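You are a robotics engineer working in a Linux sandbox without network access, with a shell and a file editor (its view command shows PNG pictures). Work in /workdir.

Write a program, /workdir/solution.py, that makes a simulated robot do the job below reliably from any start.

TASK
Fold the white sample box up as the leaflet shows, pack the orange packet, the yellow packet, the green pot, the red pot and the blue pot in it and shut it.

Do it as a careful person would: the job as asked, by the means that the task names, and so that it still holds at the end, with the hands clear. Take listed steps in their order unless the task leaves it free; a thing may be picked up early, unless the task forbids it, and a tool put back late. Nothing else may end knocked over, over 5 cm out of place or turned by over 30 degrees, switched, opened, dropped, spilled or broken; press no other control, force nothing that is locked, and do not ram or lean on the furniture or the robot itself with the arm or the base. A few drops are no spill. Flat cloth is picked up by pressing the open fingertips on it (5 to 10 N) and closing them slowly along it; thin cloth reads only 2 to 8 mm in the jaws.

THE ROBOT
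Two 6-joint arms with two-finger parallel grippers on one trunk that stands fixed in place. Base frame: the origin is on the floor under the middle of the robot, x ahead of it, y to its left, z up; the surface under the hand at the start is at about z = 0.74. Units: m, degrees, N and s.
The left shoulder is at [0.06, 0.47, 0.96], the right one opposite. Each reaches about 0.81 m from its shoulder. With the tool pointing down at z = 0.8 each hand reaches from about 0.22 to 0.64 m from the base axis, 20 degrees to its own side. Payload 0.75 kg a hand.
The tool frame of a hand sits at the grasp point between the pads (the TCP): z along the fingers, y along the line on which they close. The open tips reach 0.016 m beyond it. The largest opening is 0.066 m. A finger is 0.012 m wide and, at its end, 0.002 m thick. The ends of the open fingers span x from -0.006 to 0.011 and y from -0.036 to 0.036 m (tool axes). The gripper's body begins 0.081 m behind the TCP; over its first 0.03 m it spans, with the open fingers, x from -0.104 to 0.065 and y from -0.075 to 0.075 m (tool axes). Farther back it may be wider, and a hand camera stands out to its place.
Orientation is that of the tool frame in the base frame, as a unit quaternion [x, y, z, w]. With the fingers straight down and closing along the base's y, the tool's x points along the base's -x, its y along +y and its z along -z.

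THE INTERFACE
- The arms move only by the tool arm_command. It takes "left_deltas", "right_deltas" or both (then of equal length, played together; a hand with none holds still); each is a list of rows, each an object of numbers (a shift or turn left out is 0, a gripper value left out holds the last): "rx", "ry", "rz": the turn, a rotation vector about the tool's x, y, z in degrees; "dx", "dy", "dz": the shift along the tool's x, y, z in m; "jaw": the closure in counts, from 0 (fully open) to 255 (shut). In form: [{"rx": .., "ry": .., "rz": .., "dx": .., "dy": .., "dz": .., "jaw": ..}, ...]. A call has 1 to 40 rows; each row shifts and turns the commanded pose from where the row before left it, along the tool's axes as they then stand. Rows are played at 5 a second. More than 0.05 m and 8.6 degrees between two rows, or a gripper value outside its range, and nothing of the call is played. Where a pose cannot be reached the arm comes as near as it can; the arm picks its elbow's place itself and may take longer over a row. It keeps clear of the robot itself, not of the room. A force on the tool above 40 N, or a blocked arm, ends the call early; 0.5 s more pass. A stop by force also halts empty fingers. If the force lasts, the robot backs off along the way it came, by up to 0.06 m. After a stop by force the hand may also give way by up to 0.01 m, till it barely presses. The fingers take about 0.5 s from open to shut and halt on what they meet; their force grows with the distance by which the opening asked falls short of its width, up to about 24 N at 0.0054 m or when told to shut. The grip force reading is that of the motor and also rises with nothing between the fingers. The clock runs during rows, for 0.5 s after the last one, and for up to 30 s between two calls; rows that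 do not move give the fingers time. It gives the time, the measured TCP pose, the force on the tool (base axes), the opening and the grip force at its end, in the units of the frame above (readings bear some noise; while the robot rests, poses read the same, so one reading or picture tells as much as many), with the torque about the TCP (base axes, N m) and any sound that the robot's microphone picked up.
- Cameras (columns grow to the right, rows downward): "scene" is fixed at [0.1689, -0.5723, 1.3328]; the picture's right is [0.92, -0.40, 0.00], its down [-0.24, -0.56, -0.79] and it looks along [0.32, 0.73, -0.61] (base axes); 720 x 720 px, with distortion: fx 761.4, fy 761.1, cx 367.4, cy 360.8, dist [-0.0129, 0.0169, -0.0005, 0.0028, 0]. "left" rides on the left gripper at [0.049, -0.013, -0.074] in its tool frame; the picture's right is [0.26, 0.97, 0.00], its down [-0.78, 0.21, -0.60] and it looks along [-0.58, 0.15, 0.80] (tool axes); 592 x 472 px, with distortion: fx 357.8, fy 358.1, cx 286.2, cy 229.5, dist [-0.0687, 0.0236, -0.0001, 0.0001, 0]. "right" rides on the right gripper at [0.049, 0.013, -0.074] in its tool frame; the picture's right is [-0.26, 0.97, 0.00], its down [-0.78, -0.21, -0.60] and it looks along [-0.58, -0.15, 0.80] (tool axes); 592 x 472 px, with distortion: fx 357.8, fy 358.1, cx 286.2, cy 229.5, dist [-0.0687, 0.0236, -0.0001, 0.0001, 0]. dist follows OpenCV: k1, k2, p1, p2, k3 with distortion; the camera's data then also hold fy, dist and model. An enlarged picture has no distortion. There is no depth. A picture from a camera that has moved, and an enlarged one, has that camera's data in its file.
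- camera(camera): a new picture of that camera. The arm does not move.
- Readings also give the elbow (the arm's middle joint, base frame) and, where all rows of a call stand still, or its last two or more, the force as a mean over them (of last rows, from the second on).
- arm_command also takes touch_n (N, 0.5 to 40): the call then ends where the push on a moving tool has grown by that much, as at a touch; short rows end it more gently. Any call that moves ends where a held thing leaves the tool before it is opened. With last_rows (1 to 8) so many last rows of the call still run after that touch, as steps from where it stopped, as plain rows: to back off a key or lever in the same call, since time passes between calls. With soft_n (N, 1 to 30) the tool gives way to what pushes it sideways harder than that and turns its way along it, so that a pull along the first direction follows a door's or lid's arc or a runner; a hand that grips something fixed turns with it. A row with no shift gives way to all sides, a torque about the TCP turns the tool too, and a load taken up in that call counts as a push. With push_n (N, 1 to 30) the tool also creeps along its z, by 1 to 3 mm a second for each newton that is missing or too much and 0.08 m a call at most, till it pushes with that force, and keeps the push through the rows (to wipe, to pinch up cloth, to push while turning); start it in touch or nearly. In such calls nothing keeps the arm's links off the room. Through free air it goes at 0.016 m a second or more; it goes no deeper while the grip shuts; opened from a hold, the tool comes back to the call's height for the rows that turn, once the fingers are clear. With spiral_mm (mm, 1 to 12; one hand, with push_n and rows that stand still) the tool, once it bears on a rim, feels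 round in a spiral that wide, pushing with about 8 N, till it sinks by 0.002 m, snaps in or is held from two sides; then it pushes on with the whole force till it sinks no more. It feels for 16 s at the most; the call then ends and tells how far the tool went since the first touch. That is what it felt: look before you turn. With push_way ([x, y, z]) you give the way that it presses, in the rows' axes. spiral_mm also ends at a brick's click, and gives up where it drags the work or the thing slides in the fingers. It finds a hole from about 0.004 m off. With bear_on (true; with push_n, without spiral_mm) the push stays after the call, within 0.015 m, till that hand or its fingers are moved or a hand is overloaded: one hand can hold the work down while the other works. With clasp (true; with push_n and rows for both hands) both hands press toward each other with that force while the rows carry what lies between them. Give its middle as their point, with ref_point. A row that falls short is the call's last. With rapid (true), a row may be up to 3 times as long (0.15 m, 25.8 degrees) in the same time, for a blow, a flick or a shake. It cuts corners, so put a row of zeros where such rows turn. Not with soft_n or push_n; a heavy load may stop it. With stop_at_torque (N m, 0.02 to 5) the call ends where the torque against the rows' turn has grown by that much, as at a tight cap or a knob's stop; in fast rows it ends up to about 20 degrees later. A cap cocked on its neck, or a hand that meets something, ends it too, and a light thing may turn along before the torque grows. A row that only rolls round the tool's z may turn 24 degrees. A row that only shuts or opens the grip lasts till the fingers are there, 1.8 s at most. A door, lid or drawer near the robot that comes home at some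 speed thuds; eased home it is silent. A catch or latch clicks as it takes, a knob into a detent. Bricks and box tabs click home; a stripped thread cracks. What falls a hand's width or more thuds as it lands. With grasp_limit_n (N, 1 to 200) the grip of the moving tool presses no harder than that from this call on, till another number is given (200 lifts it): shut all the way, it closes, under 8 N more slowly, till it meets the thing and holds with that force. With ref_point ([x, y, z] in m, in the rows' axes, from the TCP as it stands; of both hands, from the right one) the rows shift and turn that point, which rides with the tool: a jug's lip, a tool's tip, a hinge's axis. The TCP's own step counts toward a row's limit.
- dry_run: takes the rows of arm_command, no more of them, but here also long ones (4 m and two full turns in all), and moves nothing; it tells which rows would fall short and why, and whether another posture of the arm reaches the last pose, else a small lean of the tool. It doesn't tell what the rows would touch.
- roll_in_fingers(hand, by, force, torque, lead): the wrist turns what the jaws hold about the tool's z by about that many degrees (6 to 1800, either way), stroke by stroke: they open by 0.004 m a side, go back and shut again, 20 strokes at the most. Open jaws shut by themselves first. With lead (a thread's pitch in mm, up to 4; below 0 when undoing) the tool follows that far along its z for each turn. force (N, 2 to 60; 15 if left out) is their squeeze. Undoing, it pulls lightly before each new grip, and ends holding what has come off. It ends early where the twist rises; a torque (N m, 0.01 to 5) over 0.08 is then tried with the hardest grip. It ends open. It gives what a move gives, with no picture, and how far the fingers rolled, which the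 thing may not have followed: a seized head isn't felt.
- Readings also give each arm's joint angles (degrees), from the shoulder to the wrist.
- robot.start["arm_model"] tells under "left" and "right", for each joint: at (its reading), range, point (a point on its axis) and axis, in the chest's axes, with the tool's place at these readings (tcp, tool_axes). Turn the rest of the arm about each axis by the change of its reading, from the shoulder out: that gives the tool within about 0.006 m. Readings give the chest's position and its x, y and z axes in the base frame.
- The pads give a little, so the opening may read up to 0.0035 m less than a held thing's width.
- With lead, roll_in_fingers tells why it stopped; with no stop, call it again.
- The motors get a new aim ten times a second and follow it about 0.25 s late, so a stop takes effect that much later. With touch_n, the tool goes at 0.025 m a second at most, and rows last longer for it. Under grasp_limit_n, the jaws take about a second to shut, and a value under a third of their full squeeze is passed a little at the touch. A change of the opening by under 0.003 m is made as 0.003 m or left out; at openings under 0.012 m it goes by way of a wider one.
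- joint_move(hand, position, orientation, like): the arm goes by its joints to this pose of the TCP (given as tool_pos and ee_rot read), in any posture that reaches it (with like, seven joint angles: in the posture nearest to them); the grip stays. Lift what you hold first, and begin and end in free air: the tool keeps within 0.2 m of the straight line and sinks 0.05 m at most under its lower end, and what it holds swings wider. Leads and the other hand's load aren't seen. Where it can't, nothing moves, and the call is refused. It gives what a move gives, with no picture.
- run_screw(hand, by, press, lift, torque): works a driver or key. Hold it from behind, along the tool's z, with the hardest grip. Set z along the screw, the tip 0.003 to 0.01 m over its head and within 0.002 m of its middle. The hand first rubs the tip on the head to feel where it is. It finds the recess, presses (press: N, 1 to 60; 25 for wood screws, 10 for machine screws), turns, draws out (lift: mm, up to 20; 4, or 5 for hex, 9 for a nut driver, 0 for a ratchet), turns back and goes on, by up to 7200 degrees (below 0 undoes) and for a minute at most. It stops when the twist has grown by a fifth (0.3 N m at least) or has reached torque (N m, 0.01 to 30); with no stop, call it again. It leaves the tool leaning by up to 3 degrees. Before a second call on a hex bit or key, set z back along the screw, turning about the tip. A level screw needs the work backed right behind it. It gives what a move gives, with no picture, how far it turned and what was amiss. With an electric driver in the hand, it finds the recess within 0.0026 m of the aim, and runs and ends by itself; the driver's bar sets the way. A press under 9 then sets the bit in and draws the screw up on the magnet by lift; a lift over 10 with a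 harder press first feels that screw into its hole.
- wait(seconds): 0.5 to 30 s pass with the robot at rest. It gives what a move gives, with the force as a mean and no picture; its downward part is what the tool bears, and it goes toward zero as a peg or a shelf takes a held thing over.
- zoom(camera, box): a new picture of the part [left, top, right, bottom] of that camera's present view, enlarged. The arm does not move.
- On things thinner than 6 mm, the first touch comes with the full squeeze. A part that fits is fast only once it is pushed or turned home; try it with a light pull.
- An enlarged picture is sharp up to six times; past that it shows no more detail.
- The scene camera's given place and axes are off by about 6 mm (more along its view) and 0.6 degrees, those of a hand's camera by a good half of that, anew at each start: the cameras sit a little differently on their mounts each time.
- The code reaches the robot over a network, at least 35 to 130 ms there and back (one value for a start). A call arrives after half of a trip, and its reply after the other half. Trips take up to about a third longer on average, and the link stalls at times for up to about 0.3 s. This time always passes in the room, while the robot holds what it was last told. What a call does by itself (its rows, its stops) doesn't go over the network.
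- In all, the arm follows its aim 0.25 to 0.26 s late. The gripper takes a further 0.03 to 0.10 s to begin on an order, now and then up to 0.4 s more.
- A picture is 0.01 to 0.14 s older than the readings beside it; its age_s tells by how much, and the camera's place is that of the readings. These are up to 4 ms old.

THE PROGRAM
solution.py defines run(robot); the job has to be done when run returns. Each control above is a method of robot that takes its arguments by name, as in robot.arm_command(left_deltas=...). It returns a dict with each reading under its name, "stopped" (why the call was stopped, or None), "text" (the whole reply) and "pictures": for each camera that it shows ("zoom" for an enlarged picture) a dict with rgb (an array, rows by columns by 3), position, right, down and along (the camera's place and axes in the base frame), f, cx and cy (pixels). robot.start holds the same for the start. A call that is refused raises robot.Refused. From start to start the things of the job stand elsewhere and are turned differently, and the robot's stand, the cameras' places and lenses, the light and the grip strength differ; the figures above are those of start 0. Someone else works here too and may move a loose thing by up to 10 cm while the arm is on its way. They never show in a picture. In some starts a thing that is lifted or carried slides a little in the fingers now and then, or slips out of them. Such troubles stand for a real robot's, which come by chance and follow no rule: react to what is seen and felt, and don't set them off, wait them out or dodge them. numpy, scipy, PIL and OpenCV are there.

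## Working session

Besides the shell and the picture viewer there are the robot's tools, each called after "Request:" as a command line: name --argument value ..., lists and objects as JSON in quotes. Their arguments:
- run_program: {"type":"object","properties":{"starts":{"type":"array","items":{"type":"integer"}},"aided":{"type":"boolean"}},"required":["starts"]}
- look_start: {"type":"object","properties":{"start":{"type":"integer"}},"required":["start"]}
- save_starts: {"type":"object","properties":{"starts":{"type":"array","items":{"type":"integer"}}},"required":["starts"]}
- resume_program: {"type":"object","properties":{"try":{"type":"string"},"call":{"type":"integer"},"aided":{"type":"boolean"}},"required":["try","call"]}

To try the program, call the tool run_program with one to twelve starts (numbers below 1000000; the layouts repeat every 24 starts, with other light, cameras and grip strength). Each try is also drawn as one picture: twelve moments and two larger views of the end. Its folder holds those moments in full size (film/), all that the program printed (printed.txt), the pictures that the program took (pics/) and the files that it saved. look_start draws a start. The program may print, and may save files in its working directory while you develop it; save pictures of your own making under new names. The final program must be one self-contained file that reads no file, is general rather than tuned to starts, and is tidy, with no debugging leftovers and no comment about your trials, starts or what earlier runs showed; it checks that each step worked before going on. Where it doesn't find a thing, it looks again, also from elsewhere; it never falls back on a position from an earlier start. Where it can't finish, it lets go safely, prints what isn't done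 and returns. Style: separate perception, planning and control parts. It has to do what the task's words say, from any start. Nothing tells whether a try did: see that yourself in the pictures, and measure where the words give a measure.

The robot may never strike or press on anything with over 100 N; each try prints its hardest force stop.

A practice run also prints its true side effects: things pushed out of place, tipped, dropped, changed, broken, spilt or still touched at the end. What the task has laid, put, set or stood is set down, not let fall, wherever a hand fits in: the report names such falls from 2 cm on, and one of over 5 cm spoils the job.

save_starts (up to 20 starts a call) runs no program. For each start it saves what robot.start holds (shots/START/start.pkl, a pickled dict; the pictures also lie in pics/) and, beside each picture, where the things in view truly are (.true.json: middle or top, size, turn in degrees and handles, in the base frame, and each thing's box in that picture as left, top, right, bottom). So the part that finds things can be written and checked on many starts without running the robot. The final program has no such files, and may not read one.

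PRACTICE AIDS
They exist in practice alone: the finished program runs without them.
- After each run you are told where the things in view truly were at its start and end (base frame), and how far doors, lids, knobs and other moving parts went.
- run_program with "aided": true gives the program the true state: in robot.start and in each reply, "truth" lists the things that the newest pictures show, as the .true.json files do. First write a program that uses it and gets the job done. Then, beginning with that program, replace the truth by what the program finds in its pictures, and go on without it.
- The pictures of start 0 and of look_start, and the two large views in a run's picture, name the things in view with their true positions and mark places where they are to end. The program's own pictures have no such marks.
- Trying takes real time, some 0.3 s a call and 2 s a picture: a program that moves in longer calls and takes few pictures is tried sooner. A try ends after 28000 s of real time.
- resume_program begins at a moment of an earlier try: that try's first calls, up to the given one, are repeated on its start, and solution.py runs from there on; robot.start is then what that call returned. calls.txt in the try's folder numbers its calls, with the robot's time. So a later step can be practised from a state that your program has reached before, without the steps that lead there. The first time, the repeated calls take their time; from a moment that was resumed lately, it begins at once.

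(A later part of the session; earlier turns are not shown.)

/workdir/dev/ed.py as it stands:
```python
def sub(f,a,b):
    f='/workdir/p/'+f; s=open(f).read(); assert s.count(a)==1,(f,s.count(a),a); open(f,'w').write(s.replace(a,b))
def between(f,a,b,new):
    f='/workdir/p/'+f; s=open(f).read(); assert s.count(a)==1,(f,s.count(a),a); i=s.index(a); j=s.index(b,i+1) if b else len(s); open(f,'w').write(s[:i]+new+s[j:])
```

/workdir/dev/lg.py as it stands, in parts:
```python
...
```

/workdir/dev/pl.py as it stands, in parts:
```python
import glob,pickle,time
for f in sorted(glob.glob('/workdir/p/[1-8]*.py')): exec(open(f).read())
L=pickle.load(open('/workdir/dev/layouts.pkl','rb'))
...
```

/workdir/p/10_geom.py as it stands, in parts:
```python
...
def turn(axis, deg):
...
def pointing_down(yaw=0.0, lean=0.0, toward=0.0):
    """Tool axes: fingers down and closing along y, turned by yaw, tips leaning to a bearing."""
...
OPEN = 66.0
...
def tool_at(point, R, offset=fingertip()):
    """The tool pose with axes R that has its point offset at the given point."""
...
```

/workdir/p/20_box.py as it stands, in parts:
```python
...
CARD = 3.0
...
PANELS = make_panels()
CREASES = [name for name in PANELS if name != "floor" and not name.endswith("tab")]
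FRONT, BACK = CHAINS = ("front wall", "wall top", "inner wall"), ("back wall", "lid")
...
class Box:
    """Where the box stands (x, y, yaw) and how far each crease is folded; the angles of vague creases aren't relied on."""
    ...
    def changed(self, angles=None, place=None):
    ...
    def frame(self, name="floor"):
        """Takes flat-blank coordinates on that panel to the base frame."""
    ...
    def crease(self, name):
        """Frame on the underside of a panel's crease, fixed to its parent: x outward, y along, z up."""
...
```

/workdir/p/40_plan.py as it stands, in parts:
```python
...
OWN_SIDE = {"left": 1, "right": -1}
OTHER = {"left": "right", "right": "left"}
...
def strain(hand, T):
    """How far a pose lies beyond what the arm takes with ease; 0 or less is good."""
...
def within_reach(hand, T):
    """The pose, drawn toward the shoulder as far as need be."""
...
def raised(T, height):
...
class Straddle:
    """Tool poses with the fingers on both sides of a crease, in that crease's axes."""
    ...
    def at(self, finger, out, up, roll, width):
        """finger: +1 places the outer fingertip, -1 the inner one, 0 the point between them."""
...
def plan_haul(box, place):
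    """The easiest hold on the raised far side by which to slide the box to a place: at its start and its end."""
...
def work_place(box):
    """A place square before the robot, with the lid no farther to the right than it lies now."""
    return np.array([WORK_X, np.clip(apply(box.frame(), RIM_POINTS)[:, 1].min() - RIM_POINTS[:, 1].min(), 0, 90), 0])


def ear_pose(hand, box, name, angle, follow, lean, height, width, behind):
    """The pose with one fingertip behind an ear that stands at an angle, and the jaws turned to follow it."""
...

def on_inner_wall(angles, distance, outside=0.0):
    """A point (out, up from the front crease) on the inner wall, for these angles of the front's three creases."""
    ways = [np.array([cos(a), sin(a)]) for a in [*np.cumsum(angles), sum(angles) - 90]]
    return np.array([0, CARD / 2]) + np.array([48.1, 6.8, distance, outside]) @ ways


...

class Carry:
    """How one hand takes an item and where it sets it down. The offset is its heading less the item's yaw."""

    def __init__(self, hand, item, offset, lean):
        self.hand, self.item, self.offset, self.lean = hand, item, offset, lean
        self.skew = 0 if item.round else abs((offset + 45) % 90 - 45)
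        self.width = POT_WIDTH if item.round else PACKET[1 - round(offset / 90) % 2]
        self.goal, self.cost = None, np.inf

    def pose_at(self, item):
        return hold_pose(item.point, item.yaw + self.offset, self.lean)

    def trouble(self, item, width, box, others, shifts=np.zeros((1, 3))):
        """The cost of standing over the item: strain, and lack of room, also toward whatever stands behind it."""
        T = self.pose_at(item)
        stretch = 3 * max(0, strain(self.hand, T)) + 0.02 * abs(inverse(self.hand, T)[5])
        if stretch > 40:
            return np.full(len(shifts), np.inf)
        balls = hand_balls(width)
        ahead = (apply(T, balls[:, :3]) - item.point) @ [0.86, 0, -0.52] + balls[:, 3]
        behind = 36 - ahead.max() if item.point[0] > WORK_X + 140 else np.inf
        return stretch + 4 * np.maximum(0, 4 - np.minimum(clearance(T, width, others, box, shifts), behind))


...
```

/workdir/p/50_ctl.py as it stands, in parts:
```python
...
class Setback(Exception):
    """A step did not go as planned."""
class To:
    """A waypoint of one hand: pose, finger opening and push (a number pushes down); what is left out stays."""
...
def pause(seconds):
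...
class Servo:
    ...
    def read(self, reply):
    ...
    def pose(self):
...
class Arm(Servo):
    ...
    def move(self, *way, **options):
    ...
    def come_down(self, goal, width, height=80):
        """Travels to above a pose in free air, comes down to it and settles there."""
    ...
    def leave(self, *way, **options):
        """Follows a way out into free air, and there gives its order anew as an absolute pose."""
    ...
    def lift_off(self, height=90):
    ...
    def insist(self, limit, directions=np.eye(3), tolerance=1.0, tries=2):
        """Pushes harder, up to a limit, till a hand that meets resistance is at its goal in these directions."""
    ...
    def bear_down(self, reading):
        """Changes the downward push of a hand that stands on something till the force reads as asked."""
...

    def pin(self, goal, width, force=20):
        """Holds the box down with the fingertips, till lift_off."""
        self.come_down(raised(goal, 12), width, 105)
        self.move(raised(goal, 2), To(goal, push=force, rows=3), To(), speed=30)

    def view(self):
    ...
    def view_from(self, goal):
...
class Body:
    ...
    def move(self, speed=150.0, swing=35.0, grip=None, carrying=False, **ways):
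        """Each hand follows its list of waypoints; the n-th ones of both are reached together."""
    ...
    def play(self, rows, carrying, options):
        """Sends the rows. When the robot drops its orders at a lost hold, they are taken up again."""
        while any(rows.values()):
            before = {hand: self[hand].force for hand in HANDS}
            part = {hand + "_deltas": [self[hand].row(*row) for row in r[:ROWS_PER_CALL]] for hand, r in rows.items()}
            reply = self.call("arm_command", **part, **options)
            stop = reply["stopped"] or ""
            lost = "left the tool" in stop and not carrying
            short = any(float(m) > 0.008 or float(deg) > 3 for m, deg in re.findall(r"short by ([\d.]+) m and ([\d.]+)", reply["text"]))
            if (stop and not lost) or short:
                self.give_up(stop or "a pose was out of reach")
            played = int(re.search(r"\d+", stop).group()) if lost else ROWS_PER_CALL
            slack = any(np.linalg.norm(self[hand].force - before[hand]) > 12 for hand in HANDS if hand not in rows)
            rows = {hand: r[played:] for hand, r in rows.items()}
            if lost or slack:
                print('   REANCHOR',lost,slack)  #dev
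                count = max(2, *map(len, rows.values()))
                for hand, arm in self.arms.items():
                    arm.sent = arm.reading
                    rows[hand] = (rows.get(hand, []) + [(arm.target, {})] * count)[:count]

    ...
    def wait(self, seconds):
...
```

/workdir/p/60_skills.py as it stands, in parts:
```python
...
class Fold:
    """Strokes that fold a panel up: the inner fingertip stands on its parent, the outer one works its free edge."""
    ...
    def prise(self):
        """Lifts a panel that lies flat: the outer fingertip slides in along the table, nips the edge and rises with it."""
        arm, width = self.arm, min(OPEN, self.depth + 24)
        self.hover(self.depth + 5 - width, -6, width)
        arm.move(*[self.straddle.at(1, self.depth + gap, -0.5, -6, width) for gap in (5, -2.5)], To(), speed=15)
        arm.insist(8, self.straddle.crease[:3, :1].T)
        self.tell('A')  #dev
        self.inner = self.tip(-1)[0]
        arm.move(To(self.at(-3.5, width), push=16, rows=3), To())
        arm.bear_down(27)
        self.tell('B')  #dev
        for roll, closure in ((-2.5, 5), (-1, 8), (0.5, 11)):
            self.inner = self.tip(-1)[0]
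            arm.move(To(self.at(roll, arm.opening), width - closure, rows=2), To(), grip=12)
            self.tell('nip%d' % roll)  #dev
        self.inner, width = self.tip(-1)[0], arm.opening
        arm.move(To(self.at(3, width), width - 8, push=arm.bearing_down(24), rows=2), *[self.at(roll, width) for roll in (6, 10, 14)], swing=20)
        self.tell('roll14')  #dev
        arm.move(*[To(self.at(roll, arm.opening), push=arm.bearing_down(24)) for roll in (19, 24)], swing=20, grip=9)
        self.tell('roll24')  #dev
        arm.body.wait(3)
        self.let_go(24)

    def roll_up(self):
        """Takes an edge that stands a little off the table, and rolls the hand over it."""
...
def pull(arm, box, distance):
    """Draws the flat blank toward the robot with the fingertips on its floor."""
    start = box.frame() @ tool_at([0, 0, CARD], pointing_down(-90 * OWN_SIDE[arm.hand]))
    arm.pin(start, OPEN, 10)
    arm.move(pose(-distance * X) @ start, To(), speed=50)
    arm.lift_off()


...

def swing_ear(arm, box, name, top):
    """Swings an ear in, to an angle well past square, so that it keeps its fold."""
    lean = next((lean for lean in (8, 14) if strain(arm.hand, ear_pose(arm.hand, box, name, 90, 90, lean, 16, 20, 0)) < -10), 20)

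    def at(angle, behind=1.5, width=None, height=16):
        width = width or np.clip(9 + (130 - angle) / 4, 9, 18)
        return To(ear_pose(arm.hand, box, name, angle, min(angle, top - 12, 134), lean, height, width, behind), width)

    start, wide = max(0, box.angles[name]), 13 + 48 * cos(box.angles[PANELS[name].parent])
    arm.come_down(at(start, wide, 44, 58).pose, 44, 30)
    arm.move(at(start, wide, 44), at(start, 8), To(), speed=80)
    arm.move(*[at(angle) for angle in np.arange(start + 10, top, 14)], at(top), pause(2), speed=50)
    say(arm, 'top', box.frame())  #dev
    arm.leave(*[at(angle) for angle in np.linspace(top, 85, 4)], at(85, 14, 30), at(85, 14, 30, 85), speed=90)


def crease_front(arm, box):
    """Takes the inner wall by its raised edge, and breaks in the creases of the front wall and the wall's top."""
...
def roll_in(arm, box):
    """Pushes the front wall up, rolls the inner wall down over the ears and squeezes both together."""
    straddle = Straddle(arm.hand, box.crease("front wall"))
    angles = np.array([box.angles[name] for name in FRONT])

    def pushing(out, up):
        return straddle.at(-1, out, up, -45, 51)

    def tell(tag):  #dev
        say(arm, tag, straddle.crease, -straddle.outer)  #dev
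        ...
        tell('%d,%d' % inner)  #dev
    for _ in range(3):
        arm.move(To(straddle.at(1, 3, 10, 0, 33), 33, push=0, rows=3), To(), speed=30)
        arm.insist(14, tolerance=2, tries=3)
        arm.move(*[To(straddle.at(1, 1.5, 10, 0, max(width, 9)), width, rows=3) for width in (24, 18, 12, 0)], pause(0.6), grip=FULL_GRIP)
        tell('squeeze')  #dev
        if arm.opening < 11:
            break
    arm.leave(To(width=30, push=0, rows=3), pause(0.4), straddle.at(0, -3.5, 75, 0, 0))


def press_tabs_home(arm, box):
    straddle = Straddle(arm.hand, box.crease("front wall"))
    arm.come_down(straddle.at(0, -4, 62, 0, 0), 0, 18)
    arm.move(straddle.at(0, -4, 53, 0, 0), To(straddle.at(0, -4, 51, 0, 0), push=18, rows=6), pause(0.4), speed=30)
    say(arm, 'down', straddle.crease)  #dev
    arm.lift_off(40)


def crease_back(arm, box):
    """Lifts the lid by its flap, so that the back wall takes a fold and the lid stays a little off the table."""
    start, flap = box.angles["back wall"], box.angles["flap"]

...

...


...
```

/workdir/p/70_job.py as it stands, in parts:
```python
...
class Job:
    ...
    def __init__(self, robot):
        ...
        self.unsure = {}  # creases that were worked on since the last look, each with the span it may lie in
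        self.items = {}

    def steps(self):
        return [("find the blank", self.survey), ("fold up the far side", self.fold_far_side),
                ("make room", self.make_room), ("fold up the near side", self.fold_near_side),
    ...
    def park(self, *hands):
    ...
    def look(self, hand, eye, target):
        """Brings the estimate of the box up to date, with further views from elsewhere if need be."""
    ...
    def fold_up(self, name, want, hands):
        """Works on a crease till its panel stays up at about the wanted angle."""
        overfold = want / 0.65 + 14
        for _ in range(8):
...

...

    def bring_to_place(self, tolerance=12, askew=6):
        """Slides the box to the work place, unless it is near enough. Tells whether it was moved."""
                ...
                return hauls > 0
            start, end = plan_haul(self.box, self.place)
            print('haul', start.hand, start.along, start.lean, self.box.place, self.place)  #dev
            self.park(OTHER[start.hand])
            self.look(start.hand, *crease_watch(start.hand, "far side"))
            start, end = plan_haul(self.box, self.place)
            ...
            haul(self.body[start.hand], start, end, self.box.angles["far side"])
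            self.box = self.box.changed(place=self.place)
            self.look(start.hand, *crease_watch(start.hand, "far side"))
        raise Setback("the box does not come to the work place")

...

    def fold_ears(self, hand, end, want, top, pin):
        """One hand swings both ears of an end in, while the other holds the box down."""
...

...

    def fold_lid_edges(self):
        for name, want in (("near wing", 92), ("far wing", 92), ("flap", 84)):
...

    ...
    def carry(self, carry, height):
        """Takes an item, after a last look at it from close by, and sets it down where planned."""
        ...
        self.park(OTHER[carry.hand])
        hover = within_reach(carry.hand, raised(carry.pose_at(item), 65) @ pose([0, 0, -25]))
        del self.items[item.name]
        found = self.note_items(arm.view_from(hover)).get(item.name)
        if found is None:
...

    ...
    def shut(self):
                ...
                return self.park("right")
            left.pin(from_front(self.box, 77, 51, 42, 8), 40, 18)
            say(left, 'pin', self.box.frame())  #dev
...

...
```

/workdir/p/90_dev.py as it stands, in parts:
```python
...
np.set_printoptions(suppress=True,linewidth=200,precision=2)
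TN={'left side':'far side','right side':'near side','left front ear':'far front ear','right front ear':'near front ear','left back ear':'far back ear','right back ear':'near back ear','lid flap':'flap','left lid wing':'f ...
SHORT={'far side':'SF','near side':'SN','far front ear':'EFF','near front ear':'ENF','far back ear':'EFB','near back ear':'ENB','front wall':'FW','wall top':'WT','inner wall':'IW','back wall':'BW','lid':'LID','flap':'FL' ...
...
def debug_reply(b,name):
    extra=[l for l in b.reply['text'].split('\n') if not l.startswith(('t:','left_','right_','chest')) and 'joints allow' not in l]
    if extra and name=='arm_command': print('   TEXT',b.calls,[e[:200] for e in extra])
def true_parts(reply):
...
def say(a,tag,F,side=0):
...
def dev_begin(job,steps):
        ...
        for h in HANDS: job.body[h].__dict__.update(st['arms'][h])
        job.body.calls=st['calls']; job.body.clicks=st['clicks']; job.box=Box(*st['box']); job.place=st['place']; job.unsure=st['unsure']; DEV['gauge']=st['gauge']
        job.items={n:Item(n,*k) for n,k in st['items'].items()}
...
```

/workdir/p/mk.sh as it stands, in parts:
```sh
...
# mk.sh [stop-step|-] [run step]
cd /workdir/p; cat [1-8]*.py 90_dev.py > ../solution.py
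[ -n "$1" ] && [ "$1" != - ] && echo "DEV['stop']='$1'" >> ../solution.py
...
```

```bash
cd /workdir; python3 dev/lg.py 072_start21 'DONE fold_far' 'SETB' . 170 | head -14; echo; python3 dev/lg.py 072_start11 'LOOK 018' 'LOOK 019' . 230;  python3 dev/lg.py 072_start21 'LOOK 062' 'DONE fold_front' 'pin|top|TEXT|ANCH' 130; echo;  python3 dev/lg.py 072_start6 'LOOK 019' 'DONE fold_front' 'pin|top|TEXT|ANCH' 130; grep -h " to1" runs/072*/out.txt | cut -c1-140
```

```text
== DONE fold_far_side call 107 t 0 real 150
carry red pot left offset 330 lean 24 cost 5 [540.77 45.27 740] -> [149.5 235.81 0] -34
 items 011 
 items 012 
 items 013 g [501 140] err [1.4 -1.5] | r [538 46] err [0.8 -2.9] | b [553 -98] err [2.1 -5.1]
carry red pot left offset 315 lean 24 cost 5 [538.41 45.53 740] -> [150.69 236.96 0] -45
 items 014 
 items 015 
 items 016 g [501 141] err [1.6 -1.4] | r [538 46] err [0.6 -2.6]
carry red pot left offset 315 lean 24 cost 5 [538.21 45.76 740] -> [150.39 237.03 0] -43
 items 017 
 items 018 
 items 019 g [501 140] err [1.6 -1.7] | r [538 46] err [0.6 -2.8] | b [554 -97] err [2.4 -5]
carry red pot left offset 315 lean 24 cost 5 [538.24 45.62 740] -> [150.51 236.94 0] -47

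LOOK 018 r c211 191 0.84 [382 87 0] err [0.1 -0.4 0] ENB=-0(-12)
 . pin l tip [-0.4 109.6 5.1] miss [0 0 -2] F [2 -1 34] w66.0 g0 ENF=-12 SN=79 SF=80 @387,88,2,0
 TEXT 223 ['right hand out of reach, approached as far as the arm can: row 22 (row 22: joint 2 at its end (1 is at the shoulder); short by 0.007 m and 0.0 degrees)', 'stopped in row 23 (right hand): the held thing left the tool; t
 REANCHOR True True
 TEXT 224 ['right hand out of reach, approached as far as the arm can: row 1 (row 1: joint 2 at its end (1 is at the shoulder); short by 0.009 m and 0.0 degrees)']
SETBACK 224 a pose was out of reach
 TEXT 225 ['stopped in row 7 (right hand): the held thing left the tool; the commanded pose is now the measured one']
 REANCHOR True True
LOOK 019 r c232 244 0.84 [394 96 0] err [0.4 -1 0] *EFB=79(80) ENB=-0(-12)
 . pin l tip [-0.2 109.4 4.9] miss [0 1 -2] F [2 -2 30] w65.9 g0 EFF=-12 SN=82 SF=85 @397,-1,2,-2
 TEXT 353 ['stopped in row 29 (right hand): the held thing left the tool; the commanded pose is now the measured one']
 REANCHOR True True
 . top r tip [92.6 -28.4 25.2] miss [-1 -3 -8] F [-3 -3 -1] w8.9 g1 EFB=144 SF=76 @408,1,2,2
 TEXT 363 ['right hand out of reach, approached as far as the arm can: row 13 (row 13: joint 2 at its end (1 is at the shoulder); 
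 . top r tip [86.6 -33.4 18.9] miss [15 4 -2] F [-11 -9 4] w10.1 g5 EFB=151 @407,1,1,1
 TEXT 364 ['stopped in row 4 (right hand): the held thing left the tool; the commanded pose is now the measured one']
 REANCHOR True True
 TEXT 372 ['right hand out of reach, approached as far as the arm can: row 12 (row 12: joint 2 at its end (1 is at the shoulder); 
 . top r tip [84.8 -36.2 18.6] miss [11 6 -2] F [-11 -10 5] w10.3 g6 @408,1,1,2
 . top r tip [-81.5 -35.1 18.7] miss [-9 4 -2] F [7 4 -2] w10.4 g9 ENB=149 SN=78 SF=83 @408,1,1,2
 . top r tip [-84.7 -34.4 17.6] miss [-12 5 -1] F [9 6 -3] w10.4 g7 @405,0,2,1
 . pin r tip [-0.7 -134.1 6.1] miss [1 -1 -3] F [6 3 28] w65.9 g0 EFB=87 ENB=87 @380,-4,2,-1
 . top l tip [62.5 46.7 20.5] miss [-2 0 -2] F [-3 3 1] w11.2 g0 EFF=123 SF=78 @380,-4,2,-1
 . top l tip [-57 46.1 19.2] miss [-4 1 0] F [-2 3 1] w11.6 g0 ENF=122 SN=82 @380,-4,2,-1

 . pin l tip [1.1 108.8 4.9] miss [-1 1 -2] F [4 -4 32] w66.0 g0 EFF=-10 SN=82 SF=79 @377,6,2,-1
 TEXT 247 ['stopped in row 30 (right hand): the held thing left the tool; the commanded pose is now the measured one']
 REANCHOR True True
 . top r tip [83.4 -27.7 17.4] miss [7 -4 0] F [-2 -2 0] w9.3 g3 EFB=153 @379,7,2,0
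 . top r tip [88.2 -32.2 15] miss [6 2 2] F [-12 -11 4] w10.2 g6 EFB=149 @385,9,1,2
 TEXT 258 ['stopped in row 4 (right hand): the held thing left the tool; the commanded pose is now the measured one']
 REANCHOR True True
 . top r tip [-80.7 -36 17.1] miss [-10 5 0] F [5 2 0] w9.9 g5 ENB=148 SN=79 SF=74 @385,8,2,2
 TEXT 276 ['stopped in row 24 (right hand): the held thing left the tool; the commanded pose is now the measured one']
 REANCHOR True True
 . top r tip [-89.2 -33.7 17.1] miss [-10 4 0] F [5 2 0] w9.6 g5 @376,6,3,-1 tilt1
 TEXT 285 ['stopped in row 24 (right hand): the held thing left the tool; the commanded pose is now the measured one']
 REANCHOR True True
 . top r tip [-84.5 -35.2 16.1] miss [-11 5 1] F [4 -1 0] w9.3 g2 @373,5,2,-3
 TEXT 299 ['stops so far: 1, the hardest at 44 N', 'stopped in row 6 (right hand): the force on the tool passed its limit at 44 N 
SETBACK 299 stopped in row 6 (right hand): the force on the tool passed its limit at 44 N (the readings are from after the stop); 
 TEXT 300 ['stops so far: 1, the hardest at 44 N']
 TEXT 302 ['stops so far: 1, the hardest at 44 N']
 TEXT 304 ['stops so far: 1, the hardest at 44 N']
 TEXT 305 ['stops so far: 1, the hardest at 44 N']
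 TEXT 307 ['stops so far: 1, the hardest at 44 N']
 TEXT 308 ['stops so far: 1, the hardest at 44 N']
 TEXT 309 ['stops so far: 1, the hardest at 44 N']
 TEXT 310 ['stops so far: 1, the hardest at 44 N']
 . pin r tip [-0.1 -135 7.2] miss [0 0 -4] F [2 -1 31] w65.7 g0 ENB=86 EFB=86 @373,7,2,-3
 TEXT 311 ['stops so far: 1, the hardest at 44 N']
 TEXT 312 ['stops so far: 1, the hardest at 44 N']
 TEXT 313 ['stops so far: 1, the hardest at 44 N']
 TEXT 314 ['stops so far: 1, the hardest at 44 N']
 TEXT 315 ['stops so far: 1, the hardest at 44 N']
 TEXT 316 ['stops so far: 1, the hardest at 44 N']
 TEXT 317 ['stops so far: 1, the hardest at 44 N']
 . top l tip [62.2 47.9 21.3] miss [-2 -1 -3] F [-4 5 0] w11.1 g0 EFF=122 @373,7,2,-3
 TEXT 318 ['stops so far: 1, the hardest at 44 N']
 TEXT 320 ['stops so far: 1, the hardest at 44 N']
 TEXT 322 ['stops so far: 1, the hardest at 44 N']
 TEXT 323 ['stops so far: 1, the hardest at 44 N']
 TEXT 324 ['stops so far: 1, the hardest at 44 N']
 TEXT 325 ['stops so far: 1, the hardest at 44 N']
 TEXT 326 ['stops so far: 1, the hardest at 44 N']
 TEXT 327 ['stops so far: 1, the hardest at 44 N']
 . top l tip [-58.2 50.1 22.2] miss [-2 -3 -3] F [-2 3 1] w11.7 g0 ENF=118 @373,7,2,-3
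 TEXT 328 ['stops so far: 1, the hardest at 44 N']
 TEXT 330 ['stops so far: 1, the hardest at 44 N']
 TEXT 332 ['stops so far: 1, the hardest at 44 N']
  . to140 w15.6 o16.5 l tip [-24.9  -1.3   5. ] miss [-1.  1. -2.] F [ 3. -0. 29.] w16.0 g1 SF=139 EFB=-10 EFF=-10 @387,195,1,-32
  . to140 w15.1 o15.6 l tip [-23.8  -0.9   5. ] miss [-0.  1. -2.] F [ 4. -4. 20.] w14.8 g0 SN=140 ENB=-14 ENF=-14 SF=81 @402,92,1,-1
  . to140 w15.5 o15.9 r tip [-25.2  -1.1   5.2] miss [ 0.  1. -2.] F [ 2. -2. 18.] w15.0 g0 SF=140 EFF=-16 EFB=-16 @302,-65,1,-36
  . to140 w14.8 o13.8 l tip [-22.9 -57.4   3.9] miss [-1.  0. -0.] F [ 3. -4. 25.] w13.9 g3 ENF=-7 SN=138 ENB=-7 SF=85 EFF=-12 @396,0,1,-2
  . to140 w14.5 o14.5 l tip [-21.9  58.3   5. ] miss [-2. -1. -1.] F [ 2. -1. 17.] w13.5 g3 EFF=-13 SF=140 EFB=-13 @373,19,1,5
  . to140 w14.9 o13.6 l tip [-21.8 -58.3   3.7] miss [-2.  1. -0.] F [ 5. -6. 24.] w13.8 g4 ENF=-10 SN=139 ENB=-10 SF=80 EFF=-10 @389,8,1,-2
```

```bash
cd /workdir; python3 dev/lg.py 072_start21 'LOOK 073' 'LOOK 077' . 210; echo;  python3 dev/lg.py 072_start6 'LOOK 032' 'LOOK 035' . 130
```

```text
LOOK 073 l c441 145 0.83 [377 -3 0] err [0.5 -0.8 0.1] 
 . A o0.8 l tip [-18.6 0.8 7.5] miss [4 -1 -1] F [2 3 6] w65.9 g0 EFF=68 ENF=68 SF=78 SN=79 EFB=87 ENB=87 @378,-12,2,-1
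 . B o0.3 l tip [-17.8 1.1 4.1] miss [0 -1 -1] F [-2 -2 28] w64.8 g0 @378,-12,2,-1
 . nip-2 o0.2 l tip [-15.1 1.1 2.7] miss [-1 -1 0] F [2 0 26] w62.1 g4 @378,-12,2,-1
 . nip-1 o1.9 l tip [-15.4 1.1 3] miss [0 -1 0] F [-1 -1 26] w61.9 g8 @378,-12,2,-1
 . nip0 o3.5 l tip [-15.4 0.9 2.9] miss [0 -1 0] F [2 1 27] w61.7 g12 IW=2 WT=2 @378,-12,2,-1
 . roll14 o17.5 l tip [-15.2 1 3.4] miss [0 -1 0] F [6 3 25] w60.6 g10 IW=10 WT=11 @378,-12,2,-1
 . roll24 o27.0 l tip [-15.3 1.2 3.3] miss [0 -1 0] F [6 4 25] w59.7 g8 IW=14 WT=18 @378,-12,2,-1
LOOK 074 l c460 141 0.98 [376 -10 0] err [0.9 -1.1 0.1] *WT=3(5)
 . pinch o1.5 l tip [-7.2 -1.8 3] miss [-1 1 0] F [0 -1 27] w60.8 g8 WT=5 @378,-12,1,-1
 . roll46 o41.9 l tip [-7.3 -1.3 3.7] miss [-1 1 0] F [4 3 24] w55.7 g5 WT=43 @378,-12,1,-1
LOOK 075 l c477 149 0.95 [375 -10 0] err [0.7 -1.6 0] *WT=20(21)
 . pin r tip [0 -44.7 5] miss [0 0 -2] F [4 7 22] w0.0 g16 @377,-11,1,0
 . pinch l tip [69.1 0.3 35.1] miss [-1 0 3] F [-3 -3 0] w2.1 g21 IW=5 WT=32 FW=12 @377,-12,1,-1
 TEXT 491 ['left hand out of reach, approached as far as the arm can: row 6 (row 6: joint 2 at its end (1 is at the shoulder); short by 0.008 m and 5.0 degrees)']
SETBACK 491 a pose was out of reach
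LOOK 076 l c498 99 0.93 [367 -24 0] err [2.6 -0.1 -0.1] *FW=32(36) *WT=45(39) SN=78(72)
 . pin r tip [0.3 -45.6 4.6] miss [0 1 -2] F [1 1 30] w0.0 g15 SF=74 SN=72 FW=36 @367,-27,1,0
 . push l tip [-2.4 -3.9 73.2] miss [-3 4 -1] F [5 3 2] w50.9 g0 WT=57 FW=68 EFF=82 ENF=81 @367,-27,1,0
 . press l tip [-12.4 -4 51.6] miss [-4 3 1] F [-2 -3 12] w53.4 g5 WT=98 FW=65 IW=10 EFF=88 ENF=89 SF=90 @367,-27,1,0
 . press l tip [-10 -3.6 52.2] miss [-5 3 3] F [1 -3 2] w51.3 g1 FW=62 @367,-27,1,0
 . -25,55 l tip [-22.4 -4.6 54.8] miss [-3 4 0] F [2 1 4] w45.4 g0 WT=94 IW=7 FW=72 @367,-27,1,0
 . -32,55 l tip [-33.1 -1.1 55.8] miss [1 1 -1] F [3 -1 0] w47.9 g1 WT=79 FW=90 IW=4 @367,-27,1,0
 TEXT 513 ['stopped in row 2 (left hand): the held thing left the tool; the commanded pose is now the measured one']
 REANCHOR True True
 . -32,50 l tip [-33.4 0.6 50.2] miss [1 0 0] F [4 0 -1] w44.5 g2 WT=87 @367,-27,1,0
 . -32,42 l tip [-33.6 0.4 44.1] miss [1 0 -2] F [6 3 4] w39.7 g3 WT=94 IW=9 @367,-28,1,0
 . -31,32 l tip [-33.9 -0.3 36.8] miss [2 0 -4] F [7 2 9] w36.3 g5 WT=98 IW=18 @367,-28,1,0
 TEXT 517 ['stopped in row 4 (left hand): the held thing left the tool; the commanded pose is now the measured one']
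 REANCHOR True True
 . -31,21 l tip [-37.3 -2.6 29.1] miss [6 2 -8] F [5 -1 7] w35.5 g3 IW=31 @368,-30,1,-1
 TEXT 521 ['stopped in row 3 (left hand): the held thing left the tool; the commanded pose is now the measured one']
 REANCHOR True True
 . squeeze l tip [-7.3 3.6 3.1] miss [0 -3 7] F [-8 -4 0] w8.4 g18 IW=109 WT=71 @367,-27,1,-1
 . down l tip [-2.6 0.7 52] miss [-1 -1 -1] F [2 1 27] w0.0 g17 @367,-27,1,-1
LOOK 077 l c535 17 0.18 LOST [376 -53 19] err [11.4 -28.5 18.7] ?FW=77(90) ?WT=53(70) ?IW=75(108) SF=77(90) SN=78(89)

LOOK 032 l c384 153 0.98 [377 5 -2] err [-0.5 -0.4 -0.1] *WT=21(23)
 TEXT 385 ['stops so far: 1, the hardest at 44 N']
 TEXT 386 ['stops so far: 1, the hardest at 44 N']
 TEXT 387 ['stops so far: 1, the hardest at 44 N']
 TEXT 388 ['stops so far: 1, the hardest at 44 N']
 . pin r tip [1.1 -45.6 5.6] miss [-1 1 -3] F [-2 -3 34] w0.0 g23 EFB=86 ENB=86 SF=74 SN=80 EFF=67 ENF=65 @373,3,1,-3
 TEXT 389 ['stops so far: 1, the hardest at 44 N']
 TEXT 390 ['stops so far: 1, the hardest at 44 N']
 TEXT 391 ['stops so far: 1, the hardest at 44 N']
 TEXT 392 ['stops so far: 1, the hardest at 44 N']
 TEXT 393 ['stops so far: 1, the hardest at 44 N']
 . pinch l tip [68.9 0.8 35.2] miss [-1 -1 3] F [-2 -5 0] w2.1 g20 IW=4 WT=32 FW=12 @373,3,1,-3
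 TEXT 394 ['stops so far: 1, the hardest at 44 N']
 TEXT 395 ['stops so far: 1, the hardest at 44 N']
 . bend l tip [21.4 0.7 50.5] miss [2 -1 -3] F [9 7 5] w2.1 g20 IW=10 WT=90 FW=32 EFF=72 ENF=70 @373,3,1,-3
 TEXT 396 ['stops so far: 1, the hardest at 44 N']
 TEXT 398 ['stops so far: 1, the hardest at 44 N']
LOOK 033 l c399 138 0.93 [378 6 -2] err [-0.4 0.6 -0.3] ?FW=34(35) ?WT=51(-) SN=78(74)
 TEXT 400 ['stops so far: 1, the hardest at 44 N']
LOOK 034 l c401 278 0.90 [378 6 -2] err [-0.4 0.6 -0.3] *FW=35(35) *WT=51(-)
 TEXT 402 ['stops so far: 1, the hardest at 44 N']
 TEXT 403 ['stops so far: 1, the hardest at 44 N']
 TEXT 404 ['stops so far: 1, the hardest at 44 N']
 TEXT 405 ['stops so far: 1, the hardest at 44 N']
 . push l tip [-1.9 -2.7 72.5] miss [-3 2 -1] F [3 3 2] w50.7 g0 WT=70 IW=3 FW=61 EFF=78 ENF=78 SF=71 @374,3,1,-3
 TEXT 406 ['stops so far: 1, the hardest at 44 N']
 . press l tip [-13.2 -3.4 52.3] miss [-2 3 0] F [2 0 16] w52.2 g5 WT=100 IW=9 EFF=92 ENF=88 SF=90 @374,3,1,-3
 TEXT 407 ['stops so far: 1, the hardest at 44 N']
 . press l tip [-11 -3 52.3] miss [-4 3 3] F [-1 -2 3] w51.3 g2 FW=58 @374,3,1,-3
 TEXT 408 ['stops so far: 1, the hardest at 44 N']
 . -25,55 l tip [-18.4 -5.1 53.6] miss [-7 5 1] F [5 4 6] w45.6 g0 @374,3,1,-3
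 TEXT 409 ['stops so far: 1, the hardest at 44 N']
 TEXT 410 ['stops so far: 1, the hardest at 44 N']
 TEXT 411 ['stops so far: 1, the hardest at 44 N']
 . -32,55 l tip [-29 -5.6 55.8] miss [-3 5 -1] F [8 -1 -3] w47.1 g5 WT=86 IW=6 FW=82 SF=87 @374,2,1,-3
 TEXT 412 ['stops so far: 1, the hardest at 44 N', 'stopped in row 4 (left hand): the held thing left the tool; the commanded pose
 REANCHOR True True
 TEXT 413 ['stops so far: 1, the hardest at 44 N']
 . -32,50 l tip [-31.1 -5.5 51] miss [-1 5 -1] F [5 -2 0] w43.5 g4 FW=88 ENF=91 @374,2,1,-3
 TEXT 414 ['stops so far: 1, the hardest at 44 N', 'stopped in row 2 (left hand): the held thing left the tool; the commanded pose
 REANCHOR True True
 TEXT 415 ['stops so far: 1, the hardest at 44 N']
 TEXT 416 ['stops so far: 1, the hardest at 44 N']
 TEXT 417 ['stops so far: 1, the hardest at 44 N']
 . -32,42 l tip [-32.6 2 43.7] miss [1 -2 -2] F [-1 -6 2] w37.5 g2 WT=97 SF=90 @374,0,1,-3
 TEXT 418 ['stops so far: 1, the hardest at 44 N', 'stopped in row 4 (left hand): the held thing left the tool; the commanded pose
 REANCHOR True True
 TEXT 419 ['stops so far: 1, the hardest at 44 N']
 . -31,32 l tip [-34.6 3.9 36.1] miss [4 -4 -4] F [10 6 10] w34.5 g5 IW=21 @374,-1,1,-3
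 TEXT 420 ['stops so far: 1, the hardest at 44 N']
 . -31,21 l tip [-36.4 2.7 27.8] miss [6 -3 -7] F [11 6 11] w34.2 g5 IW=32 @374,-1,1,-3
 TEXT 421 ['stops so far: 1, the hardest at 44 N', 'stopped in row 5 (left hand): the held thing left the tool; the commanded pose
 REANCHOR True True
 TEXT 422 ['stops so far: 1, the hardest at 44 N']
 TEXT 423 ['stops so far: 1, the hardest at 44 N']
 TEXT 424 ['stops so far: 1, the hardest at 44 N']
 TEXT 425 ['stops so far: 1, the hardest at 44 N']
 . squeeze l tip [-10.8 -0.3 8.5] miss [4 0 1] F [-9 -5 9] w8.1 g30 IW=109 WT=71 @374,-1,1,-3
 TEXT 426 ['stops so far: 1, the hardest at 44 N']
 TEXT 428 ['stops so far: 1, the hardest at 44 N']
 TEXT 429 ['stops so far: 1, the hardest at 44 N']
 TEXT 430 ['stops so far: 1, the hardest at 44 N']
 TEXT 431 ['stops so far: 1, the hardest at 44 N']
 TEXT 432 ['stops so far: 1, the hardest at 44 N']
 TEXT 433 ['stops so far: 1, the hardest at 44 N']
 TEXT 434 ['stops so far: 1, the hardest at 44 N']
 . down l tip [-1.4 0.6 49] miss [-2 -1 2] F [-1 -1 23] w0.0 g26 @374,-1,1,-3
 TEXT 435 ['stops so far: 1, the hardest at 44 N']
 TEXT 437 ['stops so far: 1, the hardest at 44 N']
LOOK 035 l c438 88 0.63 [368 6 -3] err [-11.2 3.8 -0.3] ?FW=94(90) ?WT=31(70) ?IW=38(108) SF=73(88) EFF=68(90) SN=78(89)
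```

```bash
cd /workdir; python3 - <<'E'
import cv2,glob,numpy as np
fs=[glob.glob('runs/072_start21/s%03d*'%n)[0] for n in (11,12)]+[glob.glob('runs/072_start21/s%03d*'%n)[0] for n in (76,77)]
ims=[cv2.resize(cv2.imread(f),None,fx=.7,fy=.7) for f in fs]
cv2.imwrite('a.jpg',np.hstack(ims))
E
grep -h "  . A " runs/072*/out.txt | cut -c1-75 | tr -s ' '; python3 dev/lg.py 072_start21 'SETBACK 180' 'DONE' 'carry|take|set|items' 150 | tail -14
```

```text
 . A o2.4 l tip [-19.4 0.9 9.2] miss [-0. -1. -1.] F [ 7. -1. 2.] w
 . A o3.2 l tip [-19.7 4.1 10.5] miss [ 0. -4. -4.] F [ 2. -3. 0.] w
 . A o-0.3 l tip [-13.8 2.2 6. ] miss [-6. -2. 0.] F [11. -8. 5.] w
 . A o1.1 r tip [-25.6 2.1 8.1] miss [ 6. -3. -2.] F [-0. 6. -1.] w
 . A o1.9 l tip [-18.9 -54.7 8.8] miss [ 0. -2. -2.] F [ 1. -2. 1.] w
 . A o0.8 l tip [-18.6 0.8 7.5] miss [ 4. -1. -1.] F [2. 3. 6.] w65.
 . A o1.8 l tip [-18.4 58.8 8.5] miss [-1. -2. -1.] F [ 8. -4. 1.] w
 . A o1.7 l tip [-19. -53.7 8.9] miss [-1. -3. -2.] F [ 2. -4. 0.] w
 . A o0.7 l tip [-19.4 -55.7 7.9] miss [-0. -1. -1.] F [ 1. -2. 2.] w
 . A o0.3 l tip [-14.6 -1.9 7.1] miss [ 0. 2. -1.] F [3. 4. 3.] w66.
 . A o0.4 l tip [-13.8 -1.6 7.6] miss [-1. 1. -1.] F [3. 3. 3.] w66.
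carry orange packet right offset 0 lean 12 cost 3 [504.35 -165.1 740] -> [289.2 76.77 0] 13
 items 049 y [560 -283] err [1.2 -1.8] 0
 items 050 
 items 051 g [501 141] err [1.2 -1.1] | r [559 44] err [1.7 -2.1]
 items 052 r [559 46] err [1.4 -0.5] | b [552 -94] err [0.9 -1.4]
 items 053 o [505 -165] err [0.7 -1.7] 0 | y [560 -283] err [0.8 -2.1] 0
carry orange packet right offset 0 lean 6 cost 2 [504.63 -164.72 740] -> [276.1 68.08 0] 13
 items 054 o [505 -164] err [1.4 -1.4] 1 | y [559 -283] err [0 -1.6] -1
 . take 36 r tip [-3.1 0.5 4.4] miss [2 -1 3] F [0 0 4] w35.3 g6 @301,-64,2,-36
 . set r tip [1.5 0.3 9] miss [-2 0 -4] F [-8 -2 2] w35.3 g6 @301,-64,2,-36
carry green pot left offset 330 lean 6 cost 2 [500.81 140.93 740] -> [84.95 307.42 0] -43
 items 055 g [501 141] err [1.7 -0.7] | r [561 44] err [3.2 -3]
 . take 48 l tip [0.8 0.9 6.2] miss [-1 -1 1] F [1 0 3] w46.9 g6 @301,-64,2,-36
 . set l tip [2.6 -0.2 10.6] miss [-3 0 -5] F [-2 0 0] w46.7 g6 @301,-64,2,-36
```

View /workdir/a.jpg

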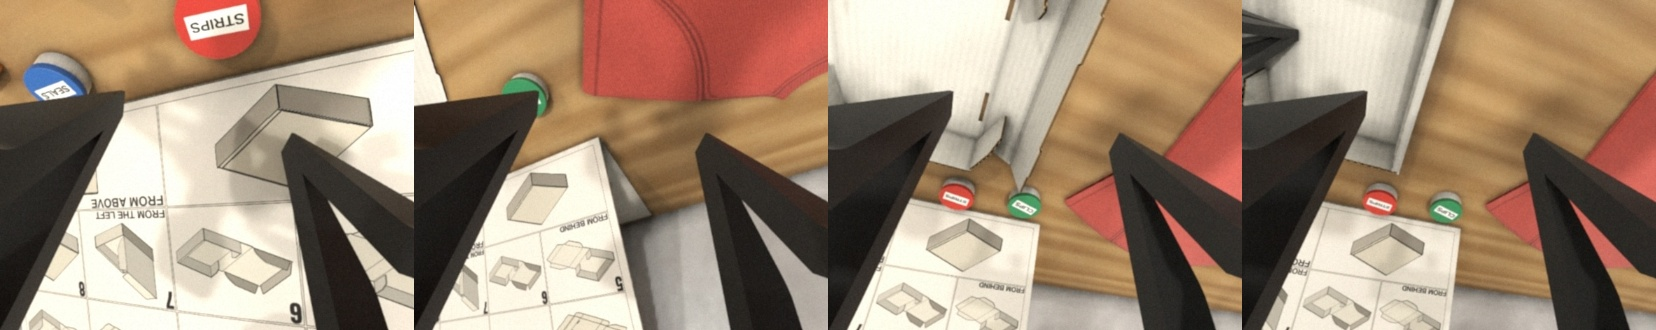

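```bash
cd /workdir/p; python3 - <<'E'
exec(open('/workdir/dev/ed.py').read())
sub('90_dev.py',"('t:','left_','right_','chest')","('t:','left_','right_','chest','stops so')")
sub('90_dev.py',"if extra and name=='arm_command':","if extra and name=='arm_command' and not (len(extra)==1 and 'left the tool' in extra[0]):")
sub('50_ctl.py',"""                print('   REANCHOR',lost,slack)  #dev
""","")
sub('40_plan.py','.min(), 0, 90), 0])','.min(), 15, 90), 0])')
sub('40_plan.py','''def on_inner_wall(''','''def ear_strain(hand, box, name, lean):
    return max(strain(hand, ear_pose(hand, box, name, angle, min(angle, 134), lean, 16, 18, behind))
               for angle, behind in ((0, 25), (60, 0), (100, 0), (152 if "back" in name else 122, 0)))


def ear_place(hand, box, name, place):
    """The work place, or one so much nearer and turned that the hand reaches the ear."""
    places = [place + k * np.array([-12, 3, -5]) for k in range(4 if name.startswith("far") else 1)]
    return next((p for p in places if ear_strain(hand, box.changed(place=p), name, 14) < -5), places[-1])


def on_inner_wall(''')
sub('40_plan.py','''class Carry:''','''def look_pose(hand, hold):
    """A pose above a hold, from which the hand's camera sees the whole item."""
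    back = hold @ pose([18, 0, -85])
    return within_reach(hand, raised(back, max(0, hold[2, 3] + 75 - back[2, 3])))


class Carry:''')
sub('70_job.py','''        hover = within_reach(carry.hand, raised(carry.pose_at(item), 65) @ pose([0, 0, -25]))
''','')
sub('70_job.py','arm.view_from(hover)','arm.view_from(look_pose(carry.hand, carry.pose_at(item)))')
sub('70_job.py','want / 0.65 + 14','want / 0.65 + 11')
sub('60_skills.py','''        arm.move(*[self.straddle.at(1, self.depth + gap, -0.5, -6, width) for gap in (5, -2.5)], To(), speed=15)
        arm.insist(8, self.straddle.crease[:3, :1].T)
''','''        for gap, direction, tolerance in ((5, Z, 1.5), (-2.5, self.straddle.crease[:3, 0], 3)):
            arm.move(self.straddle.at(1, self.depth + gap, -0.5, -6, width), To(), speed=15)
            arm.insist(8, direction[None], tolerance, 1)
''')
between('60_skills.py','    lean = next((lean for lean in (8, 14)','\n    def at(angle','''    lean = next((lean for lean in (8, 14) if ear_strain(arm.hand, box, name, lean) < -5), 20)
''')
sub('60_skills.py','''    start, wide = max(0, box.angles[name]), 13 + 48''','''    start, wide = box.angles[name] if box.angles[name] > 20 else -8, 11 + 48''')
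sub('60_skills.py','''at(top), pause(2), speed=50)
''','''at(top), To(), speed=50)
    arm.body.wait(dwell)
''')
sub('60_skills.py','def swing_ear(arm, box, name, top):','def swing_ear(arm, box, name, top, dwell):')
sub('50_ctl.py','''    def pin(self, goal, width, force=20):
        """Holds the box down with the fingertips, till lift_off."""
        self.come_down(raised(goal, 12), width, 105)
        self.move(raised(goal, 2), To(goal, push=force, rows=3), To(), speed=30)
''','''    def pin(self, goal, width, reading=27):
        """Holds the box down with the fingertips, till lift_off."""
        self.come_down(raised(goal, 12), width, 105)
        self.move(raised(goal, 2), To(goal, push=10, rows=3), To(), speed=30)
        self.bear_down(reading)
''')
sub('60_skills.py','arm.pin(start, OPEN, 10)','arm.pin(start, OPEN, 17)')
sub('70_job.py','42, 8), 40, 18)','42, 8), 40, 24)')
between('60_skills.py','def press_tabs_home','def crease_back','''def press_tabs_home(arm, box, out):
    """Presses on the wall's top, over each tab in turn."""
    for u in (50, -50):
        goal = box.frame() @ tool_at([u, PANELS["front wall"].hinge[1] + out, 51], pointing_down(0), np.array([1, 0, 16]))
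        arm.come_down(raised(goal, 12), 0, 18)
        arm.move(raised(goal, 3), To(goal, push=12, rows=4), To(), speed=30)
        for reading in (26, 33):
            arm.bear_down(reading)
            say(arm, 'down', box.frame())  #dev
        arm.lift_off(30)


''')
sub('60_skills.py','''    arm.leave(To(width=30, push=0, rows=3), pause(0.4), straddle.at(0, -3.5, 75, 0, 0))
''','''    doubled = 5 < arm.opening < 11
    arm.leave(To(width=30, push=0, rows=3), pause(0.4), straddle.at(0, -3.5, 75, 0, 0))
    return doubled
''')
sub('60_skills.py','squeezes both together."""','squeezes both together. Tells whether they met."""')
between('70_job.py','    def fold_ears(','    def fold_lid_edges','''    def fold_ear(self, hand, name, want, top, dwell, pin):
        """One hand swings an ear in, while the other holds the box down."""
        arm, holder = self.body[hand], self.body[OTHER[hand]]
        watch = (0, 190 * OWN_SIDE[hand], 0), (0, 90 * OWN_SIDE[hand], 20)
        for stroke in range(5):
            if self.box.angles[name] >= want and name not in self.unsure:
                return holder.lift_off() if holder.push.any() else None
            if not holder.push.any():
                self.bring_to_place(12, 5, ear_place(hand, self.box, name, self.place))
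                self.park(holder.hand)
                self.look(hand, *watch)
                if self.box.angles[name] >= want:
                    return
                holder.pin(self.box.frame() @ pin, OPEN)
                say(holder, 'pin', self.box.frame())  #dev
            angle = self.box.angles[name]
            self.unsure[name] = (angle - 20, 120)
            swing_ear(arm, self.box, name, top + 4 * stroke, dwell)
            self.look(hand, *watch)
        raise Setback(f"the {name} does not stay in")

    def fold_back_ears(self):
        v = 110 if self.box.angles["front wall"] < 10 else 25
        for name in ("near back ear", "far back ear"):
            self.fold_ear("right", name, 85, 153, 25, tool_at([0, v, CARD], pointing_down(90, 20, -90)))

    def fold_front_ears(self):
        for name in ("far front ear", "near front ear"):
            self.fold_ear("left", name, 58, 122, 3, tool_at([0, -135, CARD], pointing_down(-90, 20, 90)))

    def lock_front(self):
        """Raises the front wall, rolls the inner wall down and presses its tabs home."""
        arm, holder = self.body["left"], self.body["right"]
        self.park("right")
        for attempt in range(12):
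            self.look("left", (-140, 70, 0), (-20, 100, 20))
            angles = [self.box.angles[name] for name in FRONT]
            if angles[0] > 84 and sum(angles) > 255:
                if self.body.clicks >= self.clicks_before + 2 or attempt > 8:
                    break
                self.unsure["front wall"] = (50, 95)
                press_tabs_home(arm, self.box, (-8, -10, -6)[attempt % 3])
                continue
            if angles[0] < 25 and not holder.push.any() and self.bring_to_place(10, 6):
                continue
            edge = on_inner_wall(angles, PANELS["inner wall"].depth)
            if angles[0] < 20 and edge[1] < 15:
                fold = Fold(arm, Straddle("left", self.box.crease("wall top")), PANELS["wall top"].depth, 8 * (edge[1] > 3.5))
                self.unsure |= {"wall top": (-2.5, 50)}
                fold.roll_up() if fold.angle else fold.prise()
                continue
            if not holder.push.any():
                holder.pin(self.box.frame() @ tool_at([0, -45, CARD], pointing_down(0, 40, 90)), 0)
                say(holder, 'pin', self.box.frame())  #dev
            if angles[0] < 25:
                self.unsure |= {"front wall": (0, 60), "wall top": (10, 70)}
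                crease_front(arm, self.box)
                continue
            self.unsure |= {"front wall": (35, 95), "wall top": (45, 90), "inner wall": (0, 105)}
            self.box = self.box.changed({name: 86 for name in CREASES if "side" in name or "front ear" in name})
            self.clicks_before = self.body.clicks
            if roll_in(arm, self.box):
                self.box = self.box.changed({name: 89 for name in CREASES if name in FRONT or "side" in name or "front ear" in name})
                self.unsure = {"front wall": (50, 95)}
        else:
            raise Setback("the front wall does not lock")
        if holder.push.any():
            holder.lift_off()

''')
sub('70_job.py','''        self.items = {}

    def steps''','''        self.items = {}
        self.clicks_before = 0  # the count of clicks heard before the tabs were brought to their slots

    def steps''')
between('70_job.py','    def bring_to_place(','            self.park(OTHER[start.hand])\n            self.look','''    def bring_to_place(self, tolerance, askew, place=None):
        """Slides the box to a place, by default the work place, unless it is near enough. Tells whether it was moved."""
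        place = self.place if place is None else place
        for hauls in range(4):
            if np.linalg.norm(self.box.place[:2] - place[:2]) < tolerance and abs(self.box.place[2] - place[2]) < askew:
                return hauls > 0
            start, end = plan_haul(self.box, place)
            print('haul', start.hand, start.along, start.lean, self.box.place, place)  #dev
''')
sub('70_job.py','''            start, end = plan_haul(self.box, self.place)
''','''            start, end = plan_haul(self.box, place)
''')
sub('70_job.py','''            self.box = self.box.changed(place=self.place)
''','''            self.box = self.box.changed(place=place)
''')
sub('90_dev.py',"job.body.clicks=st['clicks'];","job.body.clicks=st['clicks']; job.clicks_before=job.body.clicks;")
sub('90_dev.py',"job.place=st['place'];","job.place=st['place']; job.place[1]=max(job.place[1],15);")
E
python3 - <<'E'
import glob
for f in sorted(glob.glob('/workdir/p/[1-8]*.py')): exec(open(f).read())
for y in (15,40,60,90):
    pl=np.array([380.,y,0]); b=Box(pl,{'far side':80,'near side':80})
    for h,n in (('right','far back ear'),('right','near back ear'),('left','far front ear'),('left','near front ear')):
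        p=ear_place(h,b,n,pl); print(y,n,p,[int(ear_strain(h,b.changed(place=p),n,l)) for l in (8,14,20)],end=' | ')
    print()
E
./mk.sh - 072_start11 fold_near_side;  ./mk.sh - 072_start6 fold_near_side; ./mk.sh - 072_start21 fold_near_side
```

```text
15 far back ear [380.  15.   0.] [8, -7, -22] | 15 near back ear [380.  15.   0.] [0, 18, 37] | 15 far front ear [380.  15.   0.] [-37, -49, -55] | 15 near front ear [380.  15.   0.] [-17, 4, 38] | 
40 far back ear [368.  43.  -5.] [10, -6, -23] | 40 near back ear [380.  40.   0.] [-5, 9, 34] | 40 far front ear [380.  40.   0.] [-51, -58, -63] | 40 near front ear [380.  40.   0.] [-10, 15, 30] | 
60 far back ear [356.  66. -10.] [11, -8, -27] | 60 near back ear [380.  60.   0.] [-10, 3, 25] | 60 far front ear [380.  60.   0.] [-59, -64, -67] | 60 near front ear [380.  60.   0.] [-3, 24, 17] | 
90 far back ear [344.  99. -15.] [20, 0, -20] | 90 near back ear [380.  90.   0.] [-15, -4, 13] | 90 far front ear [380.  90.   0.] [-67, -71, -73] | 90 near front ear [380.  90.   0.] [7, 39, 32] | 
== DONE fold_near_side call 194 t 0 real 264
== DONE fold_near_side call 214 t 0 real 271
== DONE fold_near_side call 337 t 0 real 391
```

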